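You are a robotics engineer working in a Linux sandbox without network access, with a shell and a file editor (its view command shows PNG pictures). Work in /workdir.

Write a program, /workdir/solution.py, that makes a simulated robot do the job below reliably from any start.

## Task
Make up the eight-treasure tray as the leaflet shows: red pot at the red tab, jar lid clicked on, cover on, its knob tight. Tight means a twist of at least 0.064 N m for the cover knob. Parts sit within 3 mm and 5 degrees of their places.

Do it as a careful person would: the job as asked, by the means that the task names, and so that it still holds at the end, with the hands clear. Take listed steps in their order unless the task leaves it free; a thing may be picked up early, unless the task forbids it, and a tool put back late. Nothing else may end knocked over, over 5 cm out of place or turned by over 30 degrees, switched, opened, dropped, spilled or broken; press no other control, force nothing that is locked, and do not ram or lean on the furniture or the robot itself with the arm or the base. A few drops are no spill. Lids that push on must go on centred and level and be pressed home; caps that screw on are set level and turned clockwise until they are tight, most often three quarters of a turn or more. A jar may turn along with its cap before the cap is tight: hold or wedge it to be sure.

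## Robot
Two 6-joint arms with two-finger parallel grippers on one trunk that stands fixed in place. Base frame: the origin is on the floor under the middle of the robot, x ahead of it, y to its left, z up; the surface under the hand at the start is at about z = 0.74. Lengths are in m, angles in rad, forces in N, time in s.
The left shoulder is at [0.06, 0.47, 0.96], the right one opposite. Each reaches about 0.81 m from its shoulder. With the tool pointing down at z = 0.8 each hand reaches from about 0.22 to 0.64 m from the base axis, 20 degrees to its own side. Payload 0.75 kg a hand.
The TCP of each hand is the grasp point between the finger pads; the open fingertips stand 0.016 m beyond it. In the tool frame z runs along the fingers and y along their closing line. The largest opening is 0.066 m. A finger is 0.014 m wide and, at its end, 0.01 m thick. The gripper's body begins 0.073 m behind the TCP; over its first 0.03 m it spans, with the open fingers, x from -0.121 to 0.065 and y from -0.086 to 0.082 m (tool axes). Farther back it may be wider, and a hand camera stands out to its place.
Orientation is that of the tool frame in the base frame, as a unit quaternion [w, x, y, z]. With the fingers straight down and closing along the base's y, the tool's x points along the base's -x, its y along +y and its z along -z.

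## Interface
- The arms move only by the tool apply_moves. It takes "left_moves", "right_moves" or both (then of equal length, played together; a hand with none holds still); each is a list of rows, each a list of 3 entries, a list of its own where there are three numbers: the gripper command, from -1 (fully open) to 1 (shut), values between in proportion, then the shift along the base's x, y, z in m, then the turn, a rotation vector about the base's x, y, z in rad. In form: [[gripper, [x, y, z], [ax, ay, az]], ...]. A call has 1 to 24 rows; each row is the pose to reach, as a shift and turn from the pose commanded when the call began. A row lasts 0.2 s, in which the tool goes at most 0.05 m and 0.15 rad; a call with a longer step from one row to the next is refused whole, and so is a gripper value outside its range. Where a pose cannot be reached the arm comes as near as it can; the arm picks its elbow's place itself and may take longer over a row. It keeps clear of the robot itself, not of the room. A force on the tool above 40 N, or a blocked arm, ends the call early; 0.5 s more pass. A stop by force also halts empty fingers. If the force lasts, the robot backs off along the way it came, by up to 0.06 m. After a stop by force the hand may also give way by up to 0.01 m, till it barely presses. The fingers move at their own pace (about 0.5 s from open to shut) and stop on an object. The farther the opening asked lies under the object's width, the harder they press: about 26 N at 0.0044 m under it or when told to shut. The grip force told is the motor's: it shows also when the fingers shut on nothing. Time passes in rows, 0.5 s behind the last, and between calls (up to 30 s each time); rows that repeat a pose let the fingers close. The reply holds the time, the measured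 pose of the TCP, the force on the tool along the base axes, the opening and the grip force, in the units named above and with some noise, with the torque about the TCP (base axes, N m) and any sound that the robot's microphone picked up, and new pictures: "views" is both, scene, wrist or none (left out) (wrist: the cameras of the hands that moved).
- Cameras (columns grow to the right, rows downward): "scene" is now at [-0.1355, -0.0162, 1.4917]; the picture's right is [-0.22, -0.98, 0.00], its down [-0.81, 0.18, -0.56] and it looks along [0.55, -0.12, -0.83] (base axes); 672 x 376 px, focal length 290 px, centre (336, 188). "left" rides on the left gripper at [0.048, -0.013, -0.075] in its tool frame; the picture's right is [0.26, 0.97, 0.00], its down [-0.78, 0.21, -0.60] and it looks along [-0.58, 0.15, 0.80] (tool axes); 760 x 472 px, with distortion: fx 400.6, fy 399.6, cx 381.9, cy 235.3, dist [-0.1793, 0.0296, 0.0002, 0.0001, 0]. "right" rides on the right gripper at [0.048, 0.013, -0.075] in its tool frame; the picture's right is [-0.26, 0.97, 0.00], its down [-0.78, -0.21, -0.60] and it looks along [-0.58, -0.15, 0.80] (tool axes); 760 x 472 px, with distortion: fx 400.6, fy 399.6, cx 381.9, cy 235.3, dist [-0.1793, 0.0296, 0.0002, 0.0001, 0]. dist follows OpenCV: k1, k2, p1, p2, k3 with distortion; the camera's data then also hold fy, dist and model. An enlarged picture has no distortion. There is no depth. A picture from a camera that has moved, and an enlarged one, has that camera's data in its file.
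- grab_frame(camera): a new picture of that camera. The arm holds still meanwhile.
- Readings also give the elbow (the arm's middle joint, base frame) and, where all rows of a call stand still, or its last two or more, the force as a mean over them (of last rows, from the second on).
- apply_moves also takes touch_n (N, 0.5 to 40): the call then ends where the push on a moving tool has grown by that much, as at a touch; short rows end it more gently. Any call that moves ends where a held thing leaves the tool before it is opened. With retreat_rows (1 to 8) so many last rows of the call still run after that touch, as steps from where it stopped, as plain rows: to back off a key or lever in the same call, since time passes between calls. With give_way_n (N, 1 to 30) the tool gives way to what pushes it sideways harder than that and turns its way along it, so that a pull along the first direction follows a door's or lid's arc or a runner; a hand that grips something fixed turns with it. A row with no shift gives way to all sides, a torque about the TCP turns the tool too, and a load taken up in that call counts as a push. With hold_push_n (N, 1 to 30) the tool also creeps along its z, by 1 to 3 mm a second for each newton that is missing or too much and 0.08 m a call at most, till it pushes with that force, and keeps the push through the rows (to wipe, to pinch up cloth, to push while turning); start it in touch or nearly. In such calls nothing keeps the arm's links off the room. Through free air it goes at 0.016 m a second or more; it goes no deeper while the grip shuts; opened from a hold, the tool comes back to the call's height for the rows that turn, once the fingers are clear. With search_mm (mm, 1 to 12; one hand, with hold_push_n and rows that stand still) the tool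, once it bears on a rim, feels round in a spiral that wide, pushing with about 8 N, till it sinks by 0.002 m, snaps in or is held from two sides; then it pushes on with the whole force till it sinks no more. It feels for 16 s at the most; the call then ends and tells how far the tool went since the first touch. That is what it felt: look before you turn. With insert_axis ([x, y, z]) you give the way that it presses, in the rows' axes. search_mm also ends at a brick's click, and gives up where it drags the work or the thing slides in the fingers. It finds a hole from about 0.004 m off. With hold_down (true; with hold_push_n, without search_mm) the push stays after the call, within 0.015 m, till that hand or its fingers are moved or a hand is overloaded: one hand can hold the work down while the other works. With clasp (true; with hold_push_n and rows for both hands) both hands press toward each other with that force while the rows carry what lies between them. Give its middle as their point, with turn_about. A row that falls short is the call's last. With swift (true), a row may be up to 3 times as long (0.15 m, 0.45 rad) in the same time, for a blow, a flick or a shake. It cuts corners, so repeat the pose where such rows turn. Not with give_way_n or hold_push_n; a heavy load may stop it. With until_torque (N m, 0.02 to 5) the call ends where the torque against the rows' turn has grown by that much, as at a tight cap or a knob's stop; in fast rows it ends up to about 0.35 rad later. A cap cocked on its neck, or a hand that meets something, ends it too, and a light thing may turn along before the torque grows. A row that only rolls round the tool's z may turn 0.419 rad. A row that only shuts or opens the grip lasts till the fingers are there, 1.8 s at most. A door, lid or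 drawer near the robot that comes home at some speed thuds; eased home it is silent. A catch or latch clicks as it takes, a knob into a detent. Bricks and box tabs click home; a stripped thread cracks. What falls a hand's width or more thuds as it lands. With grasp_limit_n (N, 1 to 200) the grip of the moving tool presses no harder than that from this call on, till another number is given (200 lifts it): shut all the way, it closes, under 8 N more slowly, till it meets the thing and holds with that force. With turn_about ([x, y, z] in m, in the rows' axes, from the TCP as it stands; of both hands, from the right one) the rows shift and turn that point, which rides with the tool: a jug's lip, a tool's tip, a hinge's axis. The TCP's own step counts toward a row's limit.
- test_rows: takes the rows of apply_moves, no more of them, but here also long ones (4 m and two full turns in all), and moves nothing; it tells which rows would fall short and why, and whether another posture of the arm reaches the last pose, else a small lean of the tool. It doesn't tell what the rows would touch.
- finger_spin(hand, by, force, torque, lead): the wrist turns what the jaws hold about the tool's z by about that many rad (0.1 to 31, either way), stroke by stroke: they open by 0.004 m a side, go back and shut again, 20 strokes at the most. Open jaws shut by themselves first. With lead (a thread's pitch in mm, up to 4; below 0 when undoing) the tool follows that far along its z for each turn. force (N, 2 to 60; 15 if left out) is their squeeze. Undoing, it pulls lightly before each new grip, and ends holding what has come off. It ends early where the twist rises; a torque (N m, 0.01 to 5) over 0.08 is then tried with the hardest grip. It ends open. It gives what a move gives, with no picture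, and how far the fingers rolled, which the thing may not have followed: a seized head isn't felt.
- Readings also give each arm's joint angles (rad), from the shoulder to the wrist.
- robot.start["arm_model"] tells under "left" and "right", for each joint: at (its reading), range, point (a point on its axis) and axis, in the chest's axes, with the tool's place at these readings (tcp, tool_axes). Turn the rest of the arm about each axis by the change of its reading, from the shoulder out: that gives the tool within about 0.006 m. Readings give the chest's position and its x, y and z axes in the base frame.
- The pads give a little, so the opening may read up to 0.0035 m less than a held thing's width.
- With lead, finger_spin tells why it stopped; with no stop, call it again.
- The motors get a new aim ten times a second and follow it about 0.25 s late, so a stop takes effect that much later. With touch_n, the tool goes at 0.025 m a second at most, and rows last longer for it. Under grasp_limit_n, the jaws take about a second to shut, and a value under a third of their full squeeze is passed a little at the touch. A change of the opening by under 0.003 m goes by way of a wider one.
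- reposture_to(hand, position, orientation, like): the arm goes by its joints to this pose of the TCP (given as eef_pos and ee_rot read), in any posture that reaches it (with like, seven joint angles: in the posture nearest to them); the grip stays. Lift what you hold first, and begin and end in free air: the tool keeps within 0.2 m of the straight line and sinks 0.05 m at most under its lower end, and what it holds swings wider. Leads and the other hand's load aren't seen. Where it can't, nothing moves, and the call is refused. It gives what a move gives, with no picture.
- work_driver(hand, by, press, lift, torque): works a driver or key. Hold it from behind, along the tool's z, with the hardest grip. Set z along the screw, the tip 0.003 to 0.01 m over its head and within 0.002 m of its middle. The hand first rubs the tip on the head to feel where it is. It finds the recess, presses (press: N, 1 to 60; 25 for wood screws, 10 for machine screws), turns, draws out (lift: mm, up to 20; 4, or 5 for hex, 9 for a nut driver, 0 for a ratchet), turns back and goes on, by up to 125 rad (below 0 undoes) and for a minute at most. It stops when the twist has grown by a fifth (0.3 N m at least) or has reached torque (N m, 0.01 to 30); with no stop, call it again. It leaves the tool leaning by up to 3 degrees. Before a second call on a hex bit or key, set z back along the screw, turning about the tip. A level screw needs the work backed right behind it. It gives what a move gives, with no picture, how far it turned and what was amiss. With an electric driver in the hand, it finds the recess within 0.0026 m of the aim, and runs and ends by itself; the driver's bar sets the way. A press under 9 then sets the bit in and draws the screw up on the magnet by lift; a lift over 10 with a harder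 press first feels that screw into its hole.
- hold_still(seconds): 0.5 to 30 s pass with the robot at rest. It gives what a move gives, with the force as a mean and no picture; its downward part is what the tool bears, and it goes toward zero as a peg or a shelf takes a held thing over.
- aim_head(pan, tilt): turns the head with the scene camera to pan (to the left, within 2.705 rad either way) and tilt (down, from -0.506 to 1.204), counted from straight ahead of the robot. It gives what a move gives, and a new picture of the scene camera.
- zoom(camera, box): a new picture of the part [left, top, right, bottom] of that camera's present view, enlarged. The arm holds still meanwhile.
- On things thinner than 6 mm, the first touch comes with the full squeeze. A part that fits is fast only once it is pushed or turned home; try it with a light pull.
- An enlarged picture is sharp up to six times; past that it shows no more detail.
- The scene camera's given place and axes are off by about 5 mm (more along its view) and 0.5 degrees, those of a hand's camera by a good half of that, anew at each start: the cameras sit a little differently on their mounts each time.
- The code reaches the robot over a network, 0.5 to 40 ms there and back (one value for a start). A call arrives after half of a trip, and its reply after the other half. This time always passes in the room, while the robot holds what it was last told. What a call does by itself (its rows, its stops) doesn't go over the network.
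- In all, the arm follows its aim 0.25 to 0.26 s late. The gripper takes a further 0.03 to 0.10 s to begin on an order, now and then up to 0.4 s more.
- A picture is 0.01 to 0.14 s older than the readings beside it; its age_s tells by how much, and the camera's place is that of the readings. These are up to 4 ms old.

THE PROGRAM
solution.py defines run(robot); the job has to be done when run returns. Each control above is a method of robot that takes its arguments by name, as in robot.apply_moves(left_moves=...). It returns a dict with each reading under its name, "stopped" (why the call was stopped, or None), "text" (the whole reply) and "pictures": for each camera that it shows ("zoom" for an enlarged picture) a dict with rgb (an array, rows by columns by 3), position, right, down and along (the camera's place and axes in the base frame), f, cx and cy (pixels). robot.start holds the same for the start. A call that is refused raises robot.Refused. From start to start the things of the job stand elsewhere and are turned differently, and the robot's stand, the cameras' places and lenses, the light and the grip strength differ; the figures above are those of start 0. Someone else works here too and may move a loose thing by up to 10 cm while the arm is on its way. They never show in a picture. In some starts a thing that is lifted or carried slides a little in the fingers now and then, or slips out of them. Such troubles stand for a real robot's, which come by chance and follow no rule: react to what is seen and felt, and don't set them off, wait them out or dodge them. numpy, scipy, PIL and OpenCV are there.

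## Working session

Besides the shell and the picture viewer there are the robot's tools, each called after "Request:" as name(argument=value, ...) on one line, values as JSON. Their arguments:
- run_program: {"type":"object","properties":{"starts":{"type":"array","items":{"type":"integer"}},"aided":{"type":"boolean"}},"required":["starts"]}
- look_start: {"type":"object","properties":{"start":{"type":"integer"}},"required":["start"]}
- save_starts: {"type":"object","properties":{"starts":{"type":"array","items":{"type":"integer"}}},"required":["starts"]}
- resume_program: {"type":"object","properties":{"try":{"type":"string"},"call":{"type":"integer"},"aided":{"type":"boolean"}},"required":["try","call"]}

Start 0 reads:
time_s: 0.0
left_eef_pos: [0.3413, 0.0899, 0.9804]
left_ee_rot: [-0.006, 0.002, 1.0, 0.009]
left_contact_force: [0.4, 0.3, -0.2]
left_torque: [-0.04, 0.02, 0.02]
left_finger_gap: 0.0661
left_grasp_force: 0.1
left_joint angles: [0.934, 0.426, 0.0, 1.239, 0.0, 1.497, 0.93]
left_elbow: [0.1645, 0.3268, 1.2102]
right_eef_pos: [0.4713, -0.3162, 0.9779]
right_ee_rot: [-0.01, -0.002, 1.0, -0.004]
right_contact_force: [0.1, 0.2, -0.8]
right_torque: [0.03, -0.03, 0.0]
right_finger_gap: 0.0659
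right_grasp_force: 0.1
right_joint angles: [0.358, 0.309, 0.0, 1.431, 0.0, 1.426, 0.353]
right_elbow: [0.1985, -0.419, 1.2294]
chest position: [0.0, -0.0002, 0.96]
chest axes: [[1.0, 0.0, 0.0], [0.0, 1.0, 0.0], [0.0, 0.0, 1.0]]
head pan, tilt: [-0.223, 0.974]
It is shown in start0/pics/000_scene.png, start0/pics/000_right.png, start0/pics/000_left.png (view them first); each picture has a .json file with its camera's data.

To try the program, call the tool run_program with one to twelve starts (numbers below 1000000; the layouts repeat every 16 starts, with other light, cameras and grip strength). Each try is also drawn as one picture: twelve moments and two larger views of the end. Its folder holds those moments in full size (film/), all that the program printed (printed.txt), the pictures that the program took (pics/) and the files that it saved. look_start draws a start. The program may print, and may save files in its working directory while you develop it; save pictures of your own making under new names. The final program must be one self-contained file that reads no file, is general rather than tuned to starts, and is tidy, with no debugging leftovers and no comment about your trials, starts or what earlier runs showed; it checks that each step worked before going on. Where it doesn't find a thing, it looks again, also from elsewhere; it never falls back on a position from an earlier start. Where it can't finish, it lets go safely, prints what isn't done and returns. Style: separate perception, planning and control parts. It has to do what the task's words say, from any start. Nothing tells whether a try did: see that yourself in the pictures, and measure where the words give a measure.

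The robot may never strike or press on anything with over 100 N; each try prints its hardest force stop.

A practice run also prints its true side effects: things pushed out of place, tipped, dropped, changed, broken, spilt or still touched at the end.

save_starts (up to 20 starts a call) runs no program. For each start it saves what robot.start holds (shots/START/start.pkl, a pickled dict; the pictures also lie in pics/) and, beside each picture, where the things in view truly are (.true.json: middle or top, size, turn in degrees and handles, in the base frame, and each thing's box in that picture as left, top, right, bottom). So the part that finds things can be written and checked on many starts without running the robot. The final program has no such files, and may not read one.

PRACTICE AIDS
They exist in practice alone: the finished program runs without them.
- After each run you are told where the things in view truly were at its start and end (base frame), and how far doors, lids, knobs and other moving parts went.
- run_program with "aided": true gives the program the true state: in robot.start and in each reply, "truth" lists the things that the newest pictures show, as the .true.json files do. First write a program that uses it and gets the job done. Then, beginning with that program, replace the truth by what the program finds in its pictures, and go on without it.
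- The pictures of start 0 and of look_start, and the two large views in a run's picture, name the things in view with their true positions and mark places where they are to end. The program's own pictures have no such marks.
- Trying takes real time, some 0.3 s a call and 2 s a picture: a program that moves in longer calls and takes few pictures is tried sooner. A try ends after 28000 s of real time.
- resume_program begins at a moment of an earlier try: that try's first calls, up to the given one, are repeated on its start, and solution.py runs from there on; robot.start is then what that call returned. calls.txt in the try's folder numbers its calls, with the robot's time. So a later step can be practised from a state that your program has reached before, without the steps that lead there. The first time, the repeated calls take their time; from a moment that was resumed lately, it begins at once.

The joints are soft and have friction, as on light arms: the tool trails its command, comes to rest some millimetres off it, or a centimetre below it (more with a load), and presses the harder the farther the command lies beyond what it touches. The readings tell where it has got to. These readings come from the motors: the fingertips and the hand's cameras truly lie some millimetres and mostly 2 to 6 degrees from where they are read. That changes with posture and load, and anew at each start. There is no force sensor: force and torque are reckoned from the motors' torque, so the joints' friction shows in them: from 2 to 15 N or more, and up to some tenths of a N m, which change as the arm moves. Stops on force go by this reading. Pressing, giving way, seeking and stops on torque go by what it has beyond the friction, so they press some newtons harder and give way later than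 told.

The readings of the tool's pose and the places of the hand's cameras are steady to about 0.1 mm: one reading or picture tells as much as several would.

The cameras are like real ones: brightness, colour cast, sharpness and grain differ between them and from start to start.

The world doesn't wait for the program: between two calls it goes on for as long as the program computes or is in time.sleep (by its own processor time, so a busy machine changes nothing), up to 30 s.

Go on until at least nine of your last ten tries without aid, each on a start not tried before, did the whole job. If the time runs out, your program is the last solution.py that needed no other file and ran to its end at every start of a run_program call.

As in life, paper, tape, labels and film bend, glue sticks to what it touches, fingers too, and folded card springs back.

```bash
cd /workdir; ls -laR . | head -50; cat start0/pics/*.json; nproc; python3 -c "import cv2, scipy, numpy; print(cv2.__version__, scipy.__version__, numpy.__version__)"
```

```text
.:
total 16
drwxr-xr-x  4 agent agent 4096 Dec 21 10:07 .
drwxr-xr-x 22 root  root  4096 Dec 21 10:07 ..
drwxr-xr-x  2 agent agent 4096 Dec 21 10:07 pics
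drwxr-xr-x  3 agent agent 4096 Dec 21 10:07 start0

./pics:
total 8
drwxr-xr-x 2 agent agent 4096 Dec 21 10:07 .
drwxr-xr-x 4 agent agent 4096 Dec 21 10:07 ..

./start0:
total 12
drwxr-xr-x 3 agent agent 4096 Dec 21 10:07 .
drwxr-xr-x 4 agent agent 4096 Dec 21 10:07 ..
drwxr-xr-x 2 agent agent 4096 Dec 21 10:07 pics

./start0/pics:
total 1256
drwxr-xr-x 2 agent agent   4096 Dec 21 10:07 .
drwxr-xr-x 3 agent agent   4096 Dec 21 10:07 ..
-rw-r--r-- 1 agent agent    275 Jan  1  1970 000_left.json
-rw-r--r-- 1 agent agent 471379 Jan  1  1970 000_left.png
-rw-r--r-- 1 agent agent    275 Jan  1  1970 000_right.json
-rw-r--r-- 1 agent agent 425594 Jan  1  1970 000_right.png
-rw-r--r-- 1 agent agent    201 Jan  1  1970 000_scene.json
-rw-r--r-- 1 agent agent 364155 Jan  1  1970 000_scene.png
{"position": [0.2936, 0.077, 1.0554], "right": [-0.2517, 0.9676, 0.0207], "down": [0.7838, 0.1912, 0.5908], "along": [0.5677, 0.1649, -0.8065], "f": 400.6, "cx": 381.9, "cy": 235.3, "fy": 399.6, "dist": [-0.1793, 0.0296, 0.0002, 0.0001, 0], "model": "radial", "age_s": 0.027}{"position": [0.4254, -0.303, 1.052], "right": [0.2525, 0.9675, -0.013], "down": [0.7887, -0.198, 0.5819], "along": [0.5605, -0.1572, -0.8131], "f": 400.6, "cx": 381.9, "cy": 235.3, "fy": 399.6, "dist": [-0.1793, 0.0296, 0.0002, 0.0001, 0], "model": "radial", "age_s": 0.035}{"position": [-0.1355, -0.0162, 1.4917], "right": [-0.2216, -0.9751, 0.0], "down": [-0.8061, 0.1832, -0.5627], "along": [0.5487, -0.1247, -0.8267], "f": 290.4, "cx": 336.0, "cy": 188.0, "age_s": 0.033}2
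4.12.0 1.16.1 2.3.5
```

View /workdir/start0/pics/000_scene.png

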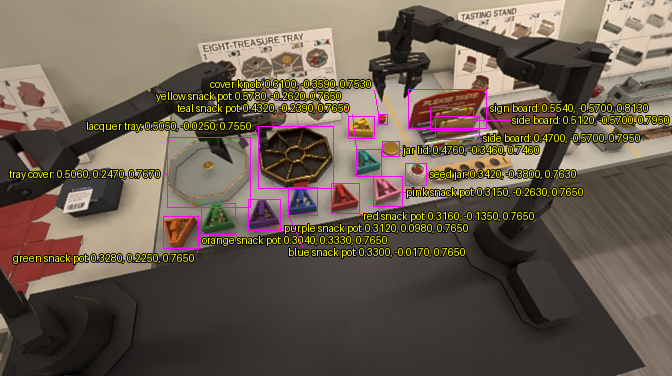

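View /workdir/start0/pics/000_right.png

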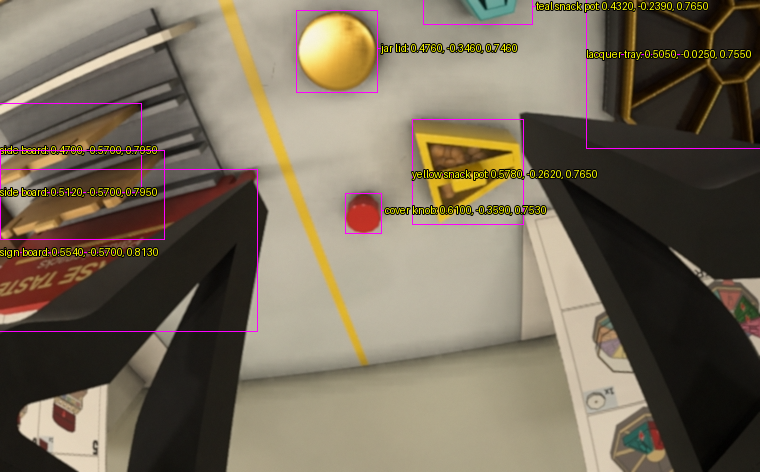

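View /workdir/start0/pics/000_left.png

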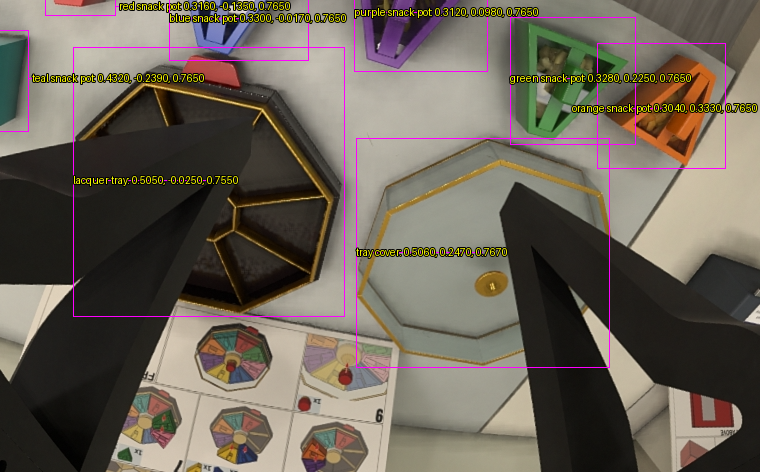

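Request:
save_starts(starts=[0,1,2,3,4,5,6,7,8,9,10,11,12,13,14,15])

```text
shots/0: start.pkl, pics/000_scene.true.json, pics/000_right.true.json, pics/000_left.true.json
shots/1: start.pkl, pics/000_scene.true.json, pics/000_right.true.json, pics/000_left.true.json
shots/2: start.pkl, pics/000_scene.true.json, pics/000_right.true.json, pics/000_left.true.json
shots/3: start.pkl, pics/000_scene.true.json, pics/000_right.true.json, pics/000_left.true.json
shots/4: start.pkl, pics/000_scene.true.json, pics/000_right.true.json, pics/000_left.true.json
shots/5: start.pkl, pics/000_scene.true.json, pics/000_right.true.json, pics/000_left.true.json
shots/6: start.pkl, pics/000_scene.true.json, pics/000_right.true.json, pics/000_left.true.json
shots/7: start.pkl, pics/000_scene.true.json, pics/000_right.true.json, pics/000_left.true.json
shots/8: start.pkl, pics/000_scene.true.json, pics/000_right.true.json, pics/000_left.true.json
shots/9: start.pkl, pics/000_scene.true.json, pics/000_right.true.json, pics/000_left.true.json
shots/10: start.pkl, pics/000_scene.true.json, pics/000_right.true.json, pics/000_left.true.json
shots/11: start.pkl, pics/000_scene.true.json, pics/000_right.true.json, pics/000_left.true.json
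shots/12: start.pkl, pics/000_scene.true.json, pics/000_right.true.json, pics/000_left.true.json
shots/13: start.pkl, pics/000_scene.true.json, pics/000_right.true.json, pics/000_left.true.json
shots/14: start.pkl, pics/000_scene.true.json, pics/000_right.true.json, pics/000_left.true.json
shots/15: start.pkl, pics/000_scene.true.json, pics/000_right.true.json, pics/000_left.true.json
```

```bash
cd /workdir; ls -R shots/0; cat shots/0/pics/000_scene.true.json; echo; python3 -c "
import pickle
d=pickle.load(open('shots/0/start.pkl','rb'))
for k,v in d.items():
    if k=='pictures':
        for c,p in v.items():
            print(c,{a:(b if a!='rgb' else b.shape) for a,b in p.items()})
    else: print(k,':',v)
"; pip list 2>/dev/null; free -g
```

```text
shots/0:
pics
start.pkl

shots/0/pics:
000_left.json
000_left.png
000_left.true.json
000_right.json
000_right.png
000_right.true.json
000_scene.json
000_scene.png
000_scene.true.json
{"time_s": 0.0, "things": [{"name": "lacquer tray", "centre": [0.505, -0.025, 0.755], "size": [0.235, 0.252, 0.031], "yaw": -90.0, "tilt": 0, "foot_top_z": [0.74, 0.771], "box": [258, 126, 333, 188]}, {"name": "red snack pot", "centre": [0.316, -0.135, 0.765], "size": [0.085, 0.075, 0.051], "yaw": -88.0, "tilt": 0, "foot_top_z": [0.74, 0.791], "box": [331, 183, 359, 213]}, {"name": "teal snack pot", "centre": [0.432, -0.239, 0.765], "size": [0.085, 0.075, 0.051], "yaw": -85.0, "tilt": 0, "foot_top_z": [0.74, 0.791], "box": [356, 149, 381, 176]}, {"name": "orange snack pot", "centre": [0.304, 0.333, 0.765], "size": [0.085, 0.075, 0.051], "yaw": 84.0, "tilt": 0, "foot_top_z": [0.74, 0.791], "box": [163, 216, 198, 248]}, {"name": "purple snack pot", "centre": [0.312, 0.098, 0.765], "size": [0.085, 0.075, 0.051], "yaw": -92.0, "tilt": 0, "foot_top_z":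 [0.74, 0.791], "box": [248, 199, 280, 230]}, {"name": "yellow snack pot", "centre": [0.578, -0.262, 0.765], "size": [0.085, 0.075, 0.051], "yaw": 5.0, "tilt": 0, "foot_top_z": [0.74, 0.791], "box": [348, 116, 374, 138]}, {"name": "blue snack pot", "centre": [0.33, -0.017, 0.765], "size": [0.085, 0.075, 0.051], "yaw": -94.0, "tilt": 0, "foot_top_z": [0.74, 0.791], "box": [288, 187, 317, 215]}, {"name": "pink snack pot", "centre": [0.315, -0.263, 0.765], "size": [0.085, 0.075, 0.051], "yaw": -80.0, "tilt": 0, "foot_top_z": [0.74, 0.791], "box": [373, 176, 402, 206]}, {"name": "green snack pot", "centre": [0.328, 0.225, 0.765], "size": [0.085, 0.075, 0.051], "yaw": -88.0, "tilt": 0, "foot_top_z": [0.74, 0.791], "box": [201, 203, 235, 234]}, {"name": "seed jar", "centre": [0.342, -0.38, 0.763], "size": [0.056, 0.056, 0.047], "yaw": -100.0, "tilt": 0, "foot_top_z": [0.74, 0.787], "box": [405, 163, 426, 185]}, {"name": "tray cover", "centre": [0.506, 0.247, 0.767], "size": [0.233, 0.233, 0.054], "yaw": -91.0, "tilt": 0, "foot_top_z": [0.74, 0.794], "box": [167, 137, 250, 207]}, {"name": "jar lid", "centre": [0.476, -0.346, 0.746], "size": [0.057, 0.057, 0.012], "yaw": 91.0, "tilt": 0, "foot_top_z": [0.74, 0.752], "box": [382, 141, 399, 156]}, {"name": "cover knob", "centre": [0.61, -0.359, 0.753], "size": [0.03, 0.03, 0.026], "yaw": 167.0, "tilt": 0, "foot_top_z": [0.74, 0.766], "box": [378, 114, 387, 124]}, {"name": "side board", "centre": [0.47, -0.57, 0.795], "size": [0.132, 0.006, 0.099], "yaw": -90.0, "tilt": 0, "foot_top_z": [0.746, 0.845], "box": [435, 116, 479, 139]}, {"name": "sign board", "centre": [0.554, -0.57, 0.813], "size": [0.262, 0.006, 0.134], "yaw": -90.0, "tilt": 0, "foot_top_z": [0.746, 0.88], "box": [408, 89, 486, 128]}, {"name": "side board", "centre":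 [0.512, -0.57, 0.795], "size": [0.132, 0.006, 0.099], "yaw": -90.0, "tilt": 0, "foot_top_z": [0.746, 0.845], "box": [430, 107, 473, 130]}]}
stopped : None
text : time_s: 0.0
left_eef_pos: [0.3413, 0.0899, 0.9804]
left_ee_rot: [-0.006, 0.002, 1.0, 0.009]
left_contact_force: [0.4, 0.3, -0.2]
left_torque: [-0.04, 0.02, 0.02]
left_finger_gap: 0.0661
left_grasp_force: 0.1
left_joint angles: [0.934, 0.426, 0.0, 1.239, 0.0, 1.497, 0.93]
left_elbow: [0.1645, 0.3268, 1.2102]
right_eef_pos: [0.4713, -0.3162, 0.9779]
right_ee_rot: [-0.01, -0.002, 1.0, -0.004]
right_contact_force: [0.1, 0.2, -0.8]
right_torque: [0.03, -0.03, 0.0]
right_finger_gap: 0.0659
right_grasp_force: 0.1
right_joint angles: [0.358, 0.309, 0.0, 1.431, 0.0, 1.426, 0.353]
right_elbow: [0.1985, -0.419, 1.2294]
chest position: [0.0, -0.0002, 0.96]
chest axes: [[1.0, 0.0, 0.0], [0.0, 1.0, 0.0], [0.0, 0.0, 1.0]]
head pan, tilt: [-0.223, 0.974]
time_s : 0.0
left_eef_pos : [0.3413, 0.0899, 0.9804]
left_ee_rot : [-0.006, 0.002, 1.0, 0.009]
left_contact_force : [0.4, 0.3, -0.2]
left_torque : [-0.04, 0.02, 0.02]
left_finger_gap : 0.0661
left_grasp_force : 0.1
left_joint angles : [0.934, 0.426, 0.0, 1.239, 0.0, 1.497, 0.93]
left_elbow : [0.1645, 0.3268, 1.2102]
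right_eef_pos : [0.4713, -0.3162, 0.9779]
right_ee_rot : [-0.01, -0.002, 1.0, -0.004]
right_contact_force : [0.1, 0.2, -0.8]
right_torque : [0.03, -0.03, 0.0]
right_finger_gap : 0.0659
right_grasp_force : 0.1
right_joint angles : [0.358, 0.309, 0.0, 1.431, 0.0, 1.426, 0.353]
right_elbow : [0.1985, -0.419, 1.2294]
chest position : [0.0, -0.0002, 0.96]
chest axes : [[1.0, 0.0, 0.0], [0.0, 1.0, 0.0], [0.0, 0.0, 1.0]]
head pan, tilt : [-0.223, 0.974]
scene {'position': array([-0.1355, -0.0162,  1.4917]), 'right': array([-0.2216, -0.9751,  0.    ]), 'down': array([-0.8061,  0.1832, -0.5627]), 'along': array([ 0.5487, -0.1247, -0.8267]), 'f': 290.4, 'cx': 336.0, 'cy': 188.0, 'age_s': 0.033, 'rgb': (376, 672, 3)}
right {'position': array([ 0.4254, -0.303 ,  1.052 ]), 'right': array([ 0.2525,  0.9675, -0.013 ]), 'down': array([ 0.7887, -0.198 ,  0.5819]), 'along': array([ 0.5605, -0.1572, -0.8131]), 'f': 400.6, 'cx': 381.9, 'cy': 235.3, 'fy': 399.6, 'dist': array([-1.793e-01,  2.960e-02,  2.000e-04,  1.000e-04,  0.000e+00]), 'model': 'radial', 'age_s': 0.035, 'rgb': (472, 760, 3)}
left {'position': array([0.2936, 0.077 , 1.0554]), 'right': array([-0.2517,  0.9676,  0.0207]), 'down': array([0.7838, 0.1912, 0.5908]), 'along': array([ 0.5677,  0.1649, -0.8065]), 'f': 400.6, 'cx': 381.9, 'cy': 235.3, 'fy': 399.6, 'dist': array([-1.793e-01,  2.960e-02,  2.000e-04,  1.000e-04,  0.000e+00]), 'model': 'radial', 'age_s': 0.027, 'rgb': (472, 760, 3)}
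arm_model : {'left': {'at': [0.9341, 0.42673, 0.0, 1.23883, -0.00052, 1.49732, 0.92956], 'range': [[-3.05433, 3.05433], [-1.81514, 1.22173], [0.0, 0.0], [0.03491, 3.10669], [-3.05433, 3.05433], [-1.8326, 2.19911], [-3.05433, 3.05433]], 'point': [[0.06, 0.47, -0.0481], [0.06, 0.47, 0.0], [0.06, 0.47, 0.0], [0.166, 0.3266, 0.2485], [0.2844, 0.1665, 0.2295], [0.3436, 0.0864, 0.2201], [0.3423, 0.0883, 0.1153]], 'axis': [[0.0, 0.0, -1.0], [0.8041, 0.5945, 0.0], [0.0, 0.0, 0.0], [0.8041, 0.5945, 0.0], [-0.5918, 0.8005, 0.0946], [0.8041, 0.5945, 0.0004], [0.0124, -0.0175, 0.9998]], 'slides': [False, False, False, False, False, False, False], 'tcp': [0.3412, 0.0899, 0.0204], 'tool_axes': [[-0.9999, 0.0038, 0.0116], [0.004, 0.9998, 0.0174], [-0.0116, 0.0175, -0.9998]]}, 'right': {'at': [0.35727, 0.30823, 0.0, 1.43082, -0.00052, 1.42506, 0.35291], 'range': [[-3.05433, 3.05433], [-1.81514, 1.22173], [0.0, 0.0], [0.03491, 3.10669], [-3.05433, 3.05433], [-1.8326, 2.19911], [-3.05433, 3.05433]], 'point': [[0.06, -0.47, -0.048], [0.06, -0.47, 0.0], [0.06, -0.47, 0.0], [0.1984, -0.4183, 0.2678], [0.3831, -0.3494, 0.2343], [0.4755, -0.3149, 0.2176], [0.4733, -0.3157, 0.1129]], 'axis': [[0.0, 0.0, 1.0], [-0.3498, 0.9368, 0.0], [0.0, 0.0, 0.0], [-0.3498, 0.9368, 0.0], [0.9236, 0.3449, -0.1673], [-0.3499, 0.9368, -0.0006], [-0.0208, -0.0084, -0.9997]], 'slides': [False, False, False, False, False, False, False], 'tcp': [0.4714, -0.3165, 0.0179], 'tool_axes': [[-0.9998, -0.0037, 0.02], [-0.0039, 1.0, -0.0083], [-0.02, -0.0084, -0.9998]]}}
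               total        used        free      shared  buff/cache   available
Mem:               3           0           3           0           0           3
Swap:              0           0           0
```

View /workdir/shots/0/pics/000_scene.png

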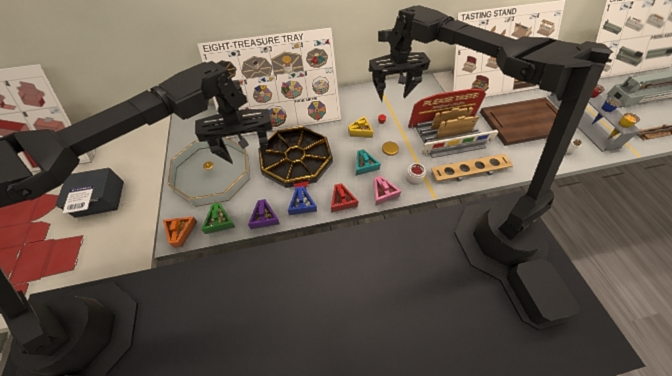

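```bash
cd /workdir; mkdir -p tmp; python3 -c "
import cv2, numpy as np, json
for part in range(2):
    ims=[cv2.imread(f'shots/{i}/pics/000_scene.png') for i in range(8*part,8*part+8)]
    for i,im in enumerate(ims): cv2.putText(im,str(i+8*part),(10,360),0,1,(0,255,255),2)
    cv2.imwrite(f'tmp/m{part}.png',np.vstack([np.hstack(ims[2*r:2*r+2]) for r in range(4)]))
for i in range(16):
    d=json.load(open(f'shots/{i}/pics/000_scene.true.json'))
    print(i)
    for t in d['things']: print('   ',t['name'],t['centre'],t['size'],t['yaw'],t['foot_top_z'])
"
```

```text
0
    lacquer tray [0.505, -0.025, 0.755] [0.235, 0.252, 0.031] -90.0 [0.74, 0.771]
    red snack pot [0.316, -0.135, 0.765] [0.085, 0.075, 0.051] -88.0 [0.74, 0.791]
    teal snack pot [0.432, -0.239, 0.765] [0.085, 0.075, 0.051] -85.0 [0.74, 0.791]
    orange snack pot [0.304, 0.333, 0.765] [0.085, 0.075, 0.051] 84.0 [0.74, 0.791]
    purple snack pot [0.312, 0.098, 0.765] [0.085, 0.075, 0.051] -92.0 [0.74, 0.791]
    yellow snack pot [0.578, -0.262, 0.765] [0.085, 0.075, 0.051] 5.0 [0.74, 0.791]
    blue snack pot [0.33, -0.017, 0.765] [0.085, 0.075, 0.051] -94.0 [0.74, 0.791]
    pink snack pot [0.315, -0.263, 0.765] [0.085, 0.075, 0.051] -80.0 [0.74, 0.791]
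    green snack pot [0.328, 0.225, 0.765] [0.085, 0.075, 0.051] -88.0 [0.74, 0.791]
    seed jar [0.342, -0.38, 0.763] [0.056, 0.056, 0.047] -100.0 [0.74, 0.787]
    tray cover [0.506, 0.247, 0.767] [0.233, 0.233, 0.054] -91.0 [0.74, 0.794]
    jar lid [0.476, -0.346, 0.746] [0.057, 0.057, 0.012] 91.0 [0.74, 0.752]
    cover knob [0.61, -0.359, 0.753] [0.03, 0.03, 0.026] 167.0 [0.74, 0.766]
    side board [0.47, -0.57, 0.795] [0.132, 0.006, 0.099] -90.0 [0.746, 0.845]
    sign board [0.554, -0.57, 0.813] [0.262, 0.006, 0.134] -90.0 [0.746, 0.88]
    side board [0.512, -0.57, 0.795] [0.132, 0.006, 0.099] -90.0 [0.746, 0.845]
1
    lacquer tray [0.505, -0.025, 0.755] [0.235, 0.252, 0.031] -90.0 [0.74, 0.771]
    red snack pot [0.315, -0.142, 0.765] [0.085, 0.075, 0.051] -88.0 [0.74, 0.791]
    teal snack pot [0.448, -0.221, 0.765] [0.085, 0.075, 0.051] 95.0 [0.74, 0.791]
    orange snack pot [0.325, 0.36, 0.765] [0.085, 0.075, 0.051] 142.0 [0.74, 0.791]
    purple snack pot [0.324, 0.092, 0.765] [0.085, 0.075, 0.051] -91.0 [0.74, 0.791]
    yellow snack pot [0.579, -0.244, 0.765] [0.085, 0.075, 0.051] -73.0 [0.74, 0.791]
    blue snack pot [0.326, -0.016, 0.765] [0.085, 0.075, 0.051] -96.0 [0.74, 0.791]
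    pink snack pot [0.339, -0.274, 0.765] [0.085, 0.075, 0.051] -91.0 [0.74, 0.791]
    green snack pot [0.321, 0.208, 0.765] [0.085, 0.075, 0.051] -128.0 [0.74, 0.791]
    seed jar [0.378, -0.383, 0.763] [0.056, 0.056, 0.047] 175.0 [0.74, 0.787]
    tray cover [0.521, 0.25, 0.767] [0.233, 0.233, 0.054] -90.0 [0.74, 0.794]
    jar lid [0.495, -0.384, 0.746] [0.057, 0.057, 0.012] 139.0 [0.74, 0.752]
    cover knob [0.704, -0.298, 0.753] [0.03, 0.03, 0.026] -77.0 [0.74, 0.766]
    leaflet [0.748, -0.005, 0.873] [0.42, 0.193, 0.265] -90.0 [0.74, 1.005]
2
    lacquer tray [0.505, -0.025, 0.755] [0.235, 0.252, 0.031] -90.0 [0.74, 0.771]
    red snack pot [0.327, -0.121, 0.765] [0.085, 0.075, 0.051] -93.0 [0.74, 0.791]
    teal snack pot [0.427, -0.253, 0.765] [0.085, 0.075, 0.051] -82.0 [0.74, 0.791]
    orange snack pot [0.317, 0.395, 0.765] [0.085, 0.075, 0.051] 59.0 [0.74, 0.791]
    purple snack pot [0.331, 0.093, 0.765] [0.085, 0.075, 0.051] -91.0 [0.74, 0.791]
    yellow snack pot [0.577, -0.265, 0.765] [0.085, 0.075, 0.051] 53.0 [0.74, 0.791]
    blue snack pot [0.33, -0.017, 0.765] [0.085, 0.075, 0.051] -94.0 [0.74, 0.791]
    pink snack pot [0.325, -0.232, 0.765] [0.085, 0.075, 0.051] -91.0 [0.74, 0.791]
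    green snack pot [0.324, 0.231, 0.765] [0.085, 0.075, 0.051] -87.0 [0.74, 0.791]
    seed jar [0.309, -0.37, 0.763] [0.056, 0.056, 0.047] -69.0 [0.74, 0.787]
    tray cover [0.51, 0.235, 0.767] [0.233, 0.233, 0.054] -86.0 [0.74, 0.794]
    jar lid [0.404, -0.382, 0.746] [0.057, 0.057, 0.012] 112.0 [0.74, 0.752]
    cover knob [0.63, -0.371, 0.753] [0.03, 0.03, 0.026] -48.0 [0.74, 0.766]
    side board [0.47, -0.57, 0.795] [0.132, 0.006, 0.099] -90.0 [0.746, 0.845]
    label rail [0.428, -0.57, 0.771] [0.262, 0.006, 0.05] -90.0 [0.746, 0.796]
    side board [0.512, -0.57, 0.795] [0.132, 0.006, 0.099] -90.0 [0.746, 0.845]
3
    lacquer tray [0.505, -0.025, 0.755] [0.235, 0.252, 0.031] -90.0 [0.74, 0.771]
    red snack pot [0.326, -0.137, 0.765] [0.085, 0.075, 0.051] -93.0 [0.74, 0.791]
    teal snack pot [0.445, -0.207, 0.765] [0.085, 0.075, 0.051] -11.0 [0.74, 0.791]
    orange snack pot [0.312, 0.378, 0.765] [0.085, 0.075, 0.051] -60.0 [0.74, 0.791]
    purple snack pot [0.321, 0.097, 0.765] [0.085, 0.075, 0.051] -94.0 [0.74, 0.791]
    yellow snack pot [0.575, -0.21, 0.765] [0.085, 0.075, 0.051] -152.0 [0.74, 0.791]
    blue snack pot [0.32, -0.021, 0.765] [0.085, 0.075, 0.051] -94.0 [0.74, 0.791]
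    pink snack pot [0.34, -0.241, 0.765] [0.085, 0.075, 0.051] -86.0 [0.74, 0.791]
    green snack pot [0.321, 0.256, 0.765] [0.085, 0.075, 0.051] -80.0 [0.74, 0.791]
    seed jar [0.35, -0.389, 0.763] [0.056, 0.056, 0.047] -96.0 [0.74, 0.787]
    tray cover [0.511, 0.259, 0.767] [0.233, 0.233, 0.054] -86.0 [0.74, 0.794]
    jar lid [0.427, -0.317, 0.746] [0.057, 0.057, 0.012] 2.0 [0.74, 0.752]
    cover knob [0.534, -0.352, 0.753] [0.03, 0.03, 0.026] 148.0 [0.74, 0.766]
    side board [0.47, -0.57, 0.795] [0.132, 0.006, 0.099] -90.0 [0.746, 0.845]
    side board [0.512, -0.57, 0.795] [0.132, 0.006, 0.099] -90.0 [0.746, 0.845]
    sign board [0.554, -0.57, 0.813] [0.262, 0.006, 0.134] -90.0 [0.746, 0.88]
4
    lacquer tray [0.605, 0.075, 0.755] [0.235, 0.252, 0.031] -90.0 [0.74, 0.771]
    red snack pot [0.395, -0.039, 0.765] [0.085, 0.075, 0.051] 25.0 [0.74, 0.791]
    teal snack pot [0.558, -0.129, 0.765] [0.085, 0.075, 0.051] -73.0 [0.74, 0.791]
    orange snack pot [0.42, 0.423, 0.765] [0.085, 0.075, 0.051] -171.0 [0.74, 0.791]
    purple snack pot [0.419, 0.195, 0.765] [0.085, 0.075, 0.051] -94.0 [0.74, 0.791]
    yellow snack pot [0.681, -0.153, 0.765] [0.085, 0.075, 0.051] -71.0 [0.74, 0.791]
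    blue snack pot [0.424, 0.078, 0.765] [0.085, 0.075, 0.051] -99.0 [0.74, 0.791]
    pink snack pot [0.393, -0.232, 0.765] [0.085, 0.075, 0.051] 21.0 [0.74, 0.791]
    green snack pot [0.429, 0.304, 0.765] [0.085, 0.075, 0.051] -92.0 [0.74, 0.791]
    seed jar [0.498, -0.238, 0.763] [0.056, 0.056, 0.047] -157.0 [0.74, 0.787]
    tray cover [0.613, 0.336, 0.767] [0.233, 0.233, 0.054] -91.0 [0.74, 0.794]
    jar lid [0.615, -0.275, 0.746] [0.057, 0.057, 0.012] -89.0 [0.74, 0.752]
    cover knob [0.708, -0.261, 0.753] [0.03, 0.03, 0.026] 36.0 [0.74, 0.766]
5
    lacquer tray [0.505, -0.025, 0.755] [0.235, 0.252, 0.031] -90.0 [0.74, 0.771]
    red snack pot [0.33, -0.128, 0.765] [0.085, 0.075, 0.051] -87.0 [0.74, 0.791]
    teal snack pot [0.472, -0.253, 0.765] [0.085, 0.075, 0.051] -75.0 [0.74, 0.791]
    orange snack pot [0.328, 0.322, 0.765] [0.085, 0.075, 0.051] 170.0 [0.74, 0.791]
    purple snack pot [0.306, 0.089, 0.765] [0.085, 0.075, 0.051] -171.0 [0.74, 0.791]
    yellow snack pot [0.665, -0.276, 0.765] [0.085, 0.075, 0.051] 179.0 [0.74, 0.791]
    blue snack pot [0.324, -0.017, 0.765] [0.085, 0.075, 0.051] -85.0 [0.74, 0.791]
    pink snack pot [0.356, -0.278, 0.765] [0.085, 0.075, 0.051] -82.0 [0.74, 0.791]
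    green snack pot [0.313, 0.215, 0.765] [0.085, 0.075, 0.051] -84.0 [0.74, 0.791]
    seed jar [0.383, -0.382, 0.763] [0.056, 0.056, 0.047] 14.0 [0.74, 0.787]
    tray cover [0.521, 0.25, 0.767] [0.233, 0.233, 0.054] -90.0 [0.74, 0.794]
    jar lid [0.567, -0.223, 0.746] [0.057, 0.057, 0.012] 97.0 [0.74, 0.752]
    cover knob [0.627, -0.374, 0.753] [0.03, 0.03, 0.026] -72.0 [0.74, 0.766]
    leaflet [0.748, -0.005, 0.873] [0.42, 0.193, 0.265] -90.0 [0.74, 1.005]
6
    lacquer tray [0.505, 0.025, 0.755] [0.235, 0.252, 0.031] -90.0 [0.74, 0.771]
    red snack pot [0.319, -0.077, 0.765] [0.085, 0.075, 0.051] -90.0 [0.74, 0.791]
    teal snack pot [0.475, -0.199, 0.765] [0.085, 0.075, 0.051] -129.0 [0.74, 0.791]
    orange snack pot [0.319, 0.414, 0.765] [0.085, 0.075, 0.051] -117.0 [0.74, 0.791]
    purple snack pot [0.326, 0.148, 0.765] [0.085, 0.075, 0.051] -95.0 [0.74, 0.791]
    yellow snack pot [0.591, -0.165, 0.765] [0.085, 0.075, 0.051] -93.0 [0.74, 0.791]
    blue snack pot [0.316, 0.032, 0.765] [0.085, 0.075, 0.051] -89.0 [0.74, 0.791]
    pink snack pot [0.349, -0.189, 0.765] [0.085, 0.075, 0.051] -156.0 [0.74, 0.791]
    green snack pot [0.323, 0.294, 0.765] [0.085, 0.075, 0.051] -91.0 [0.74, 0.791]
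    seed jar [0.376, -0.326, 0.763] [0.056, 0.056, 0.047] -72.0 [0.74, 0.787]
    tray cover [0.521, 0.3, 0.767] [0.233, 0.233, 0.054] -90.0 [0.74, 0.794]
    jar lid [0.499, -0.317, 0.746] [0.057, 0.057, 0.012] 94.0 [0.74, 0.752]
    cover knob [0.568, -0.277, 0.753] [0.03, 0.03, 0.026] -57.0 [0.74, 0.766]
    side board [0.47, -0.52, 0.795] [0.132, 0.006, 0.099] -90.0 [0.746, 0.845]
    label rail [0.428, -0.52, 0.771] [0.262, 0.006, 0.05] -90.0 [0.746, 0.796]
    cone shelf [0.331, -0.52, 0.757] [0.262, 0.052, 0.006] -90.0 [0.754, 0.76]
7
    lacquer tray [0.554, 0.025, 0.755] [0.235, 0.252, 0.031] -90.0 [0.74, 0.771]
    red snack pot [0.365, -0.081, 0.765] [0.085, 0.075, 0.051] -89.0 [0.74, 0.791]
    teal snack pot [0.495, -0.159, 0.765] [0.085, 0.075, 0.051] -4.0 [0.74, 0.791]
    orange snack pot [0.335, 0.416, 0.765] [0.085, 0.075, 0.051] 82.0 [0.74, 0.791]
    purple snack pot [0.38, 0.146, 0.765] [0.085, 0.075, 0.051] -92.0 [0.74, 0.791]
    yellow snack pot [0.622, -0.19, 0.765] [0.085, 0.075, 0.051] 127.0 [0.74, 0.791]
    blue snack pot [0.361, 0.034, 0.765] [0.085, 0.075, 0.051] -91.0 [0.74, 0.791]
    pink snack pot [0.388, -0.191, 0.765] [0.085, 0.075, 0.051] -91.0 [0.74, 0.791]
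    green snack pot [0.364, 0.266, 0.765] [0.085, 0.075, 0.051] -84.0 [0.74, 0.791]
    seed jar [0.405, -0.285, 0.763] [0.056, 0.056, 0.047] -15.0 [0.74, 0.787]
    tray cover [0.555, 0.284, 0.767] [0.233, 0.233, 0.054] -90.0 [0.74, 0.794]
    jar lid [0.525, -0.299, 0.746] [0.057, 0.057, 0.012] -173.0 [0.74, 0.752]
    cover knob [0.666, -0.411, 0.753] [0.03, 0.03, 0.026] -140.0 [0.74, 0.766]
8
    lacquer tray [0.505, -0.025, 0.755] [0.235, 0.252, 0.031] -90.0 [0.74, 0.771]
    red snack pot [0.33, -0.128, 0.765] [0.085, 0.075, 0.051] -87.0 [0.74, 0.791]
    teal snack pot [0.454, -0.219, 0.765] [0.085, 0.075, 0.051] -104.0 [0.74, 0.791]
    orange snack pot [0.329, 0.319, 0.765] [0.085, 0.075, 0.051] 93.0 [0.74, 0.791]
    purple snack pot [0.33, 0.096, 0.765] [0.085, 0.075, 0.051] -92.0 [0.74, 0.791]
    yellow snack pot [0.566, -0.231, 0.765] [0.085, 0.075, 0.051] -92.0 [0.74, 0.791]
    blue snack pot [0.324, -0.023, 0.765] [0.085, 0.075, 0.051] -93.0 [0.74, 0.791]
    pink snack pot [0.318, -0.255, 0.765] [0.085, 0.075, 0.051] -74.0 [0.74, 0.791]
    green snack pot [0.315, 0.208, 0.765] [0.085, 0.075, 0.051] -95.0 [0.74, 0.791]
    seed jar [0.309, -0.355, 0.763] [0.056, 0.056, 0.047] -93.0 [0.74, 0.787]
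    tray cover [0.516, 0.236, 0.767] [0.233, 0.233, 0.054] -91.0 [0.74, 0.794]
    jar lid [0.437, -0.352, 0.746] [0.057, 0.057, 0.012] 48.0 [0.74, 0.752]
    cover knob [0.558, -0.325, 0.753] [0.03, 0.03, 0.026] 142.0 [0.74, 0.766]
    side board [0.47, -0.57, 0.795] [0.132, 0.006, 0.099] -90.0 [0.746, 0.845]
    label rail [0.428, -0.57, 0.771] [0.262, 0.006, 0.05] -90.0 [0.746, 0.796]
    cone shelf [0.331, -0.57, 0.757] [0.262, 0.052, 0.006] -90.0 [0.754, 0.76]
9
    lacquer tray [0.555, 0.025, 0.755] [0.235, 0.252, 0.031] -90.0 [0.74, 0.771]
    red snack pot [0.376, -0.078, 0.765] [0.085, 0.075, 0.051] -90.0 [0.74, 0.791]
    teal snack pot [0.489, -0.181, 0.765] [0.085, 0.075, 0.051] -78.0 [0.74, 0.791]
    orange snack pot [0.332, 0.38, 0.765] [0.085, 0.075, 0.051] 66.0 [0.74, 0.791]
    purple snack pot [0.369, 0.15, 0.765] [0.085, 0.075, 0.051] -81.0 [0.74, 0.791]
    yellow snack pot [0.614, -0.163, 0.765] [0.085, 0.075, 0.051] 66.0 [0.74, 0.791]
    blue snack pot [0.349, 0.031, 0.765] [0.085, 0.075, 0.051] 96.0 [0.74, 0.791]
    pink snack pot [0.38, -0.179, 0.765] [0.085, 0.075, 0.051] -89.0 [0.74, 0.791]
    green snack pot [0.37, 0.265, 0.765] [0.085, 0.075, 0.051] -95.0 [0.74, 0.791]
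    seed jar [0.355, -0.282, 0.763] [0.056, 0.056, 0.047] -93.0 [0.74, 0.787]
    tray cover [0.556, 0.299, 0.767] [0.233, 0.233, 0.054] -91.0 [0.74, 0.794]
    jar lid [0.598, -0.318, 0.746] [0.057, 0.057, 0.012] -102.0 [0.74, 0.752]
    cover knob [0.718, -0.311, 0.753] [0.03, 0.03, 0.026] -165.0 [0.74, 0.766]
    cone shelf [0.381, -0.52, 0.757] [0.262, 0.052, 0.006] -90.0 [0.754, 0.76]
    shelf rest [0.381, -0.52, 0.747] [0.118, 0.068, 0.014] -90.0 [0.74, 0.754]
    label rail [0.478, -0.52, 0.771] [0.262, 0.006, 0.05] -90.0 [0.746, 0.796]
10
    lacquer tray [0.505, 0.075, 0.755] [0.235, 0.252, 0.031] -90.0 [0.74, 0.771]
    red snack pot [0.322, -0.029, 0.765] [0.085, 0.075, 0.051] -73.0 [0.74, 0.791]
    teal snack pot [0.47, -0.102, 0.765] [0.085, 0.075, 0.051] -89.0 [0.74, 0.791]
    orange snack pot [0.311, 0.436, 0.765] [0.085, 0.075, 0.051] -93.0 [0.74, 0.791]
    purple snack pot [0.322, 0.199, 0.765] [0.085, 0.075, 0.051] -94.0 [0.74, 0.791]
    yellow snack pot [0.581, -0.182, 0.765] [0.085, 0.075, 0.051] -18.0 [0.74, 0.791]
    blue snack pot [0.33, 0.083, 0.765] [0.085, 0.075, 0.051] -94.0 [0.74, 0.791]
    pink snack pot [0.306, -0.162, 0.765] [0.085, 0.075, 0.051] 178.0 [0.74, 0.791]
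    green snack pot [0.31, 0.323, 0.765] [0.085, 0.075, 0.051] -89.0 [0.74, 0.791]
    seed jar [0.365, -0.277, 0.763] [0.056, 0.056, 0.047] -84.0 [0.74, 0.787]
    tray cover [0.521, 0.35, 0.767] [0.233, 0.233, 0.054] -90.0 [0.74, 0.794]
    jar lid [0.486, -0.284, 0.746] [0.057, 0.057, 0.012] 82.0 [0.74, 0.752]
    cover knob [0.701, -0.275, 0.753] [0.03, 0.03, 0.026] -56.0 [0.74, 0.766]
    side board [0.47, -0.47, 0.795] [0.132, 0.006, 0.099] -90.0 [0.746, 0.845]
    label rail [0.428, -0.47, 0.771] [0.262, 0.006, 0.05] -90.0 [0.746, 0.796]
    side board [0.512, -0.47, 0.795] [0.132, 0.006, 0.099] -90.0 [0.746, 0.845]
11
    lacquer tray [0.505, -0.125, 0.755] [0.235, 0.252, 0.031] -90.0 [0.74, 0.771]
    red snack pot [0.324, -0.223, 0.765] [0.085, 0.075, 0.051] -95.0 [0.74, 0.791]
    teal snack pot [0.441, -0.349, 0.765] [0.085, 0.075, 0.051] -72.0 [0.74, 0.791]
    orange snack pot [0.33, 0.246, 0.765] [0.085, 0.075, 0.051] -161.0 [0.74, 0.791]
    purple snack pot [0.32, 0.005, 0.765] [0.085, 0.075, 0.051] -90.0 [0.74, 0.791]
    yellow snack pot [0.565, -0.331, 0.765] [0.085, 0.075, 0.051] -75.0 [0.74, 0.791]
    blue snack pot [0.322, -0.114, 0.765] [0.085, 0.075, 0.051] -95.0 [0.74, 0.791]
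    pink snack pot [0.326, -0.375, 0.765] [0.085, 0.075, 0.051] -94.0 [0.74, 0.791]
    green snack pot [0.324, 0.121, 0.765] [0.085, 0.075, 0.051] -85.0 [0.74, 0.791]
    seed jar [0.334, -0.48, 0.763] [0.056, 0.056, 0.047] -111.0 [0.74, 0.787]
    tray cover [0.521, 0.15, 0.767] [0.233, 0.233, 0.054] -90.0 [0.74, 0.794]
    jar lid [0.463, -0.478, 0.746] [0.057, 0.057, 0.012] -164.0 [0.74, 0.752]
    cover knob [0.588, -0.463, 0.753] [0.03, 0.03, 0.026] -97.0 [0.74, 0.766]
    side board [0.47, -0.67, 0.795] [0.132, 0.006, 0.099] -90.0 [0.746, 0.845]
    label rail [0.428, -0.67, 0.771] [0.262, 0.006, 0.05] -90.0 [0.746, 0.796]
    cone shelf [0.331, -0.67, 0.757] [0.262, 0.052, 0.006] -90.0 [0.754, 0.76]
12
    lacquer tray [0.505, -0.025, 0.755] [0.235, 0.252, 0.031] -90.0 [0.74, 0.771]
    red snack pot [0.33, -0.128, 0.765] [0.085, 0.075, 0.051] -87.0 [0.74, 0.791]
    teal snack pot [0.437, -0.243, 0.765] [0.085, 0.075, 0.051] -83.0 [0.74, 0.791]
    orange snack pot [0.325, 0.392, 0.765] [0.085, 0.075, 0.051] -110.0 [0.74, 0.791]
    purple snack pot [0.323, 0.094, 0.765] [0.085, 0.075, 0.051] -89.0 [0.74, 0.791]
    yellow snack pot [0.541, -0.268, 0.765] [0.085, 0.075, 0.051] -99.0 [0.74, 0.791]
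    blue snack pot [0.325, -0.016, 0.765] [0.085, 0.075, 0.051] -85.0 [0.74, 0.791]
    pink snack pot [0.333, -0.262, 0.765] [0.085, 0.075, 0.051] -90.0 [0.74, 0.791]
    green snack pot [0.31, 0.232, 0.765] [0.085, 0.075, 0.051] -97.0 [0.74, 0.791]
    seed jar [0.37, -0.368, 0.763] [0.056, 0.056, 0.047] 44.0 [0.74, 0.787]
    tray cover [0.513, 0.244, 0.767] [0.233, 0.233, 0.054] -89.0 [0.74, 0.794]
    jar lid [0.471, -0.373, 0.746] [0.057, 0.057, 0.012] 164.0 [0.74, 0.752]
    cover knob [0.587, -0.37, 0.753] [0.03, 0.03, 0.026] -40.0 [0.74, 0.766]
    leaflet [0.748, -0.005, 0.873] [0.42, 0.193, 0.265] -90.0 [0.74, 1.005]
13
    lacquer tray [0.505, -0.025, 0.755] [0.235, 0.252, 0.031] -90.0 [0.74, 0.771]
    red snack pot [0.329, -0.134, 0.765] [0.085, 0.075, 0.051] -89.0 [0.74, 0.791]
    teal snack pot [0.51, -0.253, 0.765] [0.085, 0.075, 0.051] 0.0 [0.74, 0.791]
    orange snack pot [0.284, 0.319, 0.765] [0.085, 0.075, 0.051] 160.0 [0.74, 0.791]
    purple snack pot [0.31, 0.092, 0.765] [0.085, 0.075, 0.051] -87.0 [0.74, 0.791]
    yellow snack pot [0.72, -0.315, 0.765] [0.085, 0.075, 0.051] -123.0 [0.74, 0.791]
    blue snack pot [0.319, -0.023, 0.765] [0.085, 0.075, 0.051] -99.0 [0.74, 0.791]
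    pink snack pot [0.366, -0.27, 0.765] [0.085, 0.075, 0.051] -174.0 [0.74, 0.791]
    green snack pot [0.34, 0.207, 0.765] [0.085, 0.075, 0.051] -90.0 [0.74, 0.791]
    seed jar [0.394, -0.364, 0.763] [0.056, 0.056, 0.047] -77.0 [0.74, 0.787]
    tray cover [0.521, 0.25, 0.767] [0.233, 0.233, 0.054] -90.0 [0.74, 0.794]
    jar lid [0.527, -0.351, 0.746] [0.057, 0.057, 0.012] 71.0 [0.74, 0.752]
    cover knob [0.725, -0.406, 0.753] [0.03, 0.03, 0.026] 25.0 [0.74, 0.766]
    side board [0.47, -0.57, 0.795] [0.132, 0.006, 0.099] -90.0 [0.746, 0.845]
    label rail [0.428, -0.57, 0.771] [0.262, 0.006, 0.05] -90.0 [0.746, 0.796]
    cone shelf [0.331, -0.57, 0.757] [0.262, 0.052, 0.006] -90.0 [0.754, 0.76]
14
    lacquer tray [0.505, -0.125, 0.755] [0.235, 0.252, 0.031] -90.0 [0.74, 0.771]
    red snack pot [0.314, -0.234, 0.765] [0.085, 0.075, 0.051] -87.0 [0.74, 0.791]
    teal snack pot [0.432, -0.343, 0.765] [0.085, 0.075, 0.051] -93.0 [0.74, 0.791]
    orange snack pot [0.345, 0.284, 0.765] [0.085, 0.075, 0.051] 179.0 [0.74, 0.791]
    purple snack pot [0.314, -0.012, 0.765] [0.085, 0.075, 0.051] -91.0 [0.74, 0.791]
    yellow snack pot [0.579, -0.32, 0.765] [0.085, 0.075, 0.051] -174.0 [0.74, 0.791]
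    blue snack pot [0.325, -0.119, 0.765] [0.085, 0.075, 0.051] -97.0 [0.74, 0.791]
    pink snack pot [0.327, -0.35, 0.765] [0.085, 0.075, 0.051] -87.0 [0.74, 0.791]
    green snack pot [0.313, 0.141, 0.765] [0.085, 0.075, 0.051] -91.0 [0.74, 0.791]
    seed jar [0.356, -0.461, 0.763] [0.056, 0.056, 0.047] -92.0 [0.74, 0.787]
    tray cover [0.521, 0.15, 0.767] [0.233, 0.233, 0.054] -90.0 [0.74, 0.794]
    jar lid [0.504, -0.462, 0.746] [0.057, 0.057, 0.012] 162.0 [0.74, 0.752]
    cover knob [0.658, -0.475, 0.753] [0.03, 0.03, 0.026] -163.0 [0.74, 0.766]
    side board [0.47, -0.67, 0.795] [0.132, 0.006, 0.099] -90.0 [0.746, 0.845]
    label rail [0.428, -0.67, 0.771] [0.262, 0.006, 0.05] -90.0 [0.746, 0.796]
    side board [0.512, -0.67, 0.795] [0.132, 0.006, 0.099] -90.0 [0.746, 0.845]
15
    lacquer tray [0.555, -0.125, 0.755] [0.235, 0.252, 0.031] -90.0 [0.74, 0.771]
    red snack pot [0.34, -0.216, 0.765] [0.085, 0.075, 0.051] -177.0 [0.74, 0.791]
    teal snack pot [0.507, -0.345, 0.765] [0.085, 0.075, 0.051] -127.0 [0.74, 0.791]
    orange snack pot [0.367, 0.262, 0.765] [0.085, 0.075, 0.051] 156.0 [0.74, 0.791]
    purple snack pot [0.374, -0.002, 0.765] [0.085, 0.075, 0.051] -91.0 [0.74, 0.791]
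    yellow snack pot [0.643, -0.34, 0.765] [0.085, 0.075, 0.051] 96.0 [0.74, 0.791]
    blue snack pot [0.381, -0.107, 0.765] [0.085, 0.075, 0.051] -94.0 [0.74, 0.791]
    pink snack pot [0.369, -0.371, 0.765] [0.085, 0.075, 0.051] 13.0 [0.74, 0.791]
    green snack pot [0.37, 0.109, 0.765] [0.085, 0.075, 0.051] -84.0 [0.74, 0.791]
    seed jar [0.366, -0.476, 0.763] [0.056, 0.056, 0.047] 151.0 [0.74, 0.787]
    tray cover [0.558, 0.154, 0.767] [0.233, 0.233, 0.054] -93.0 [0.74, 0.794]
    jar lid [0.533, -0.463, 0.746] [0.057, 0.057, 0.012] 169.0 [0.74, 0.752]
    cover knob [0.716, -0.478, 0.753] [0.03, 0.03, 0.026] -65.0 [0.74, 0.766]
```

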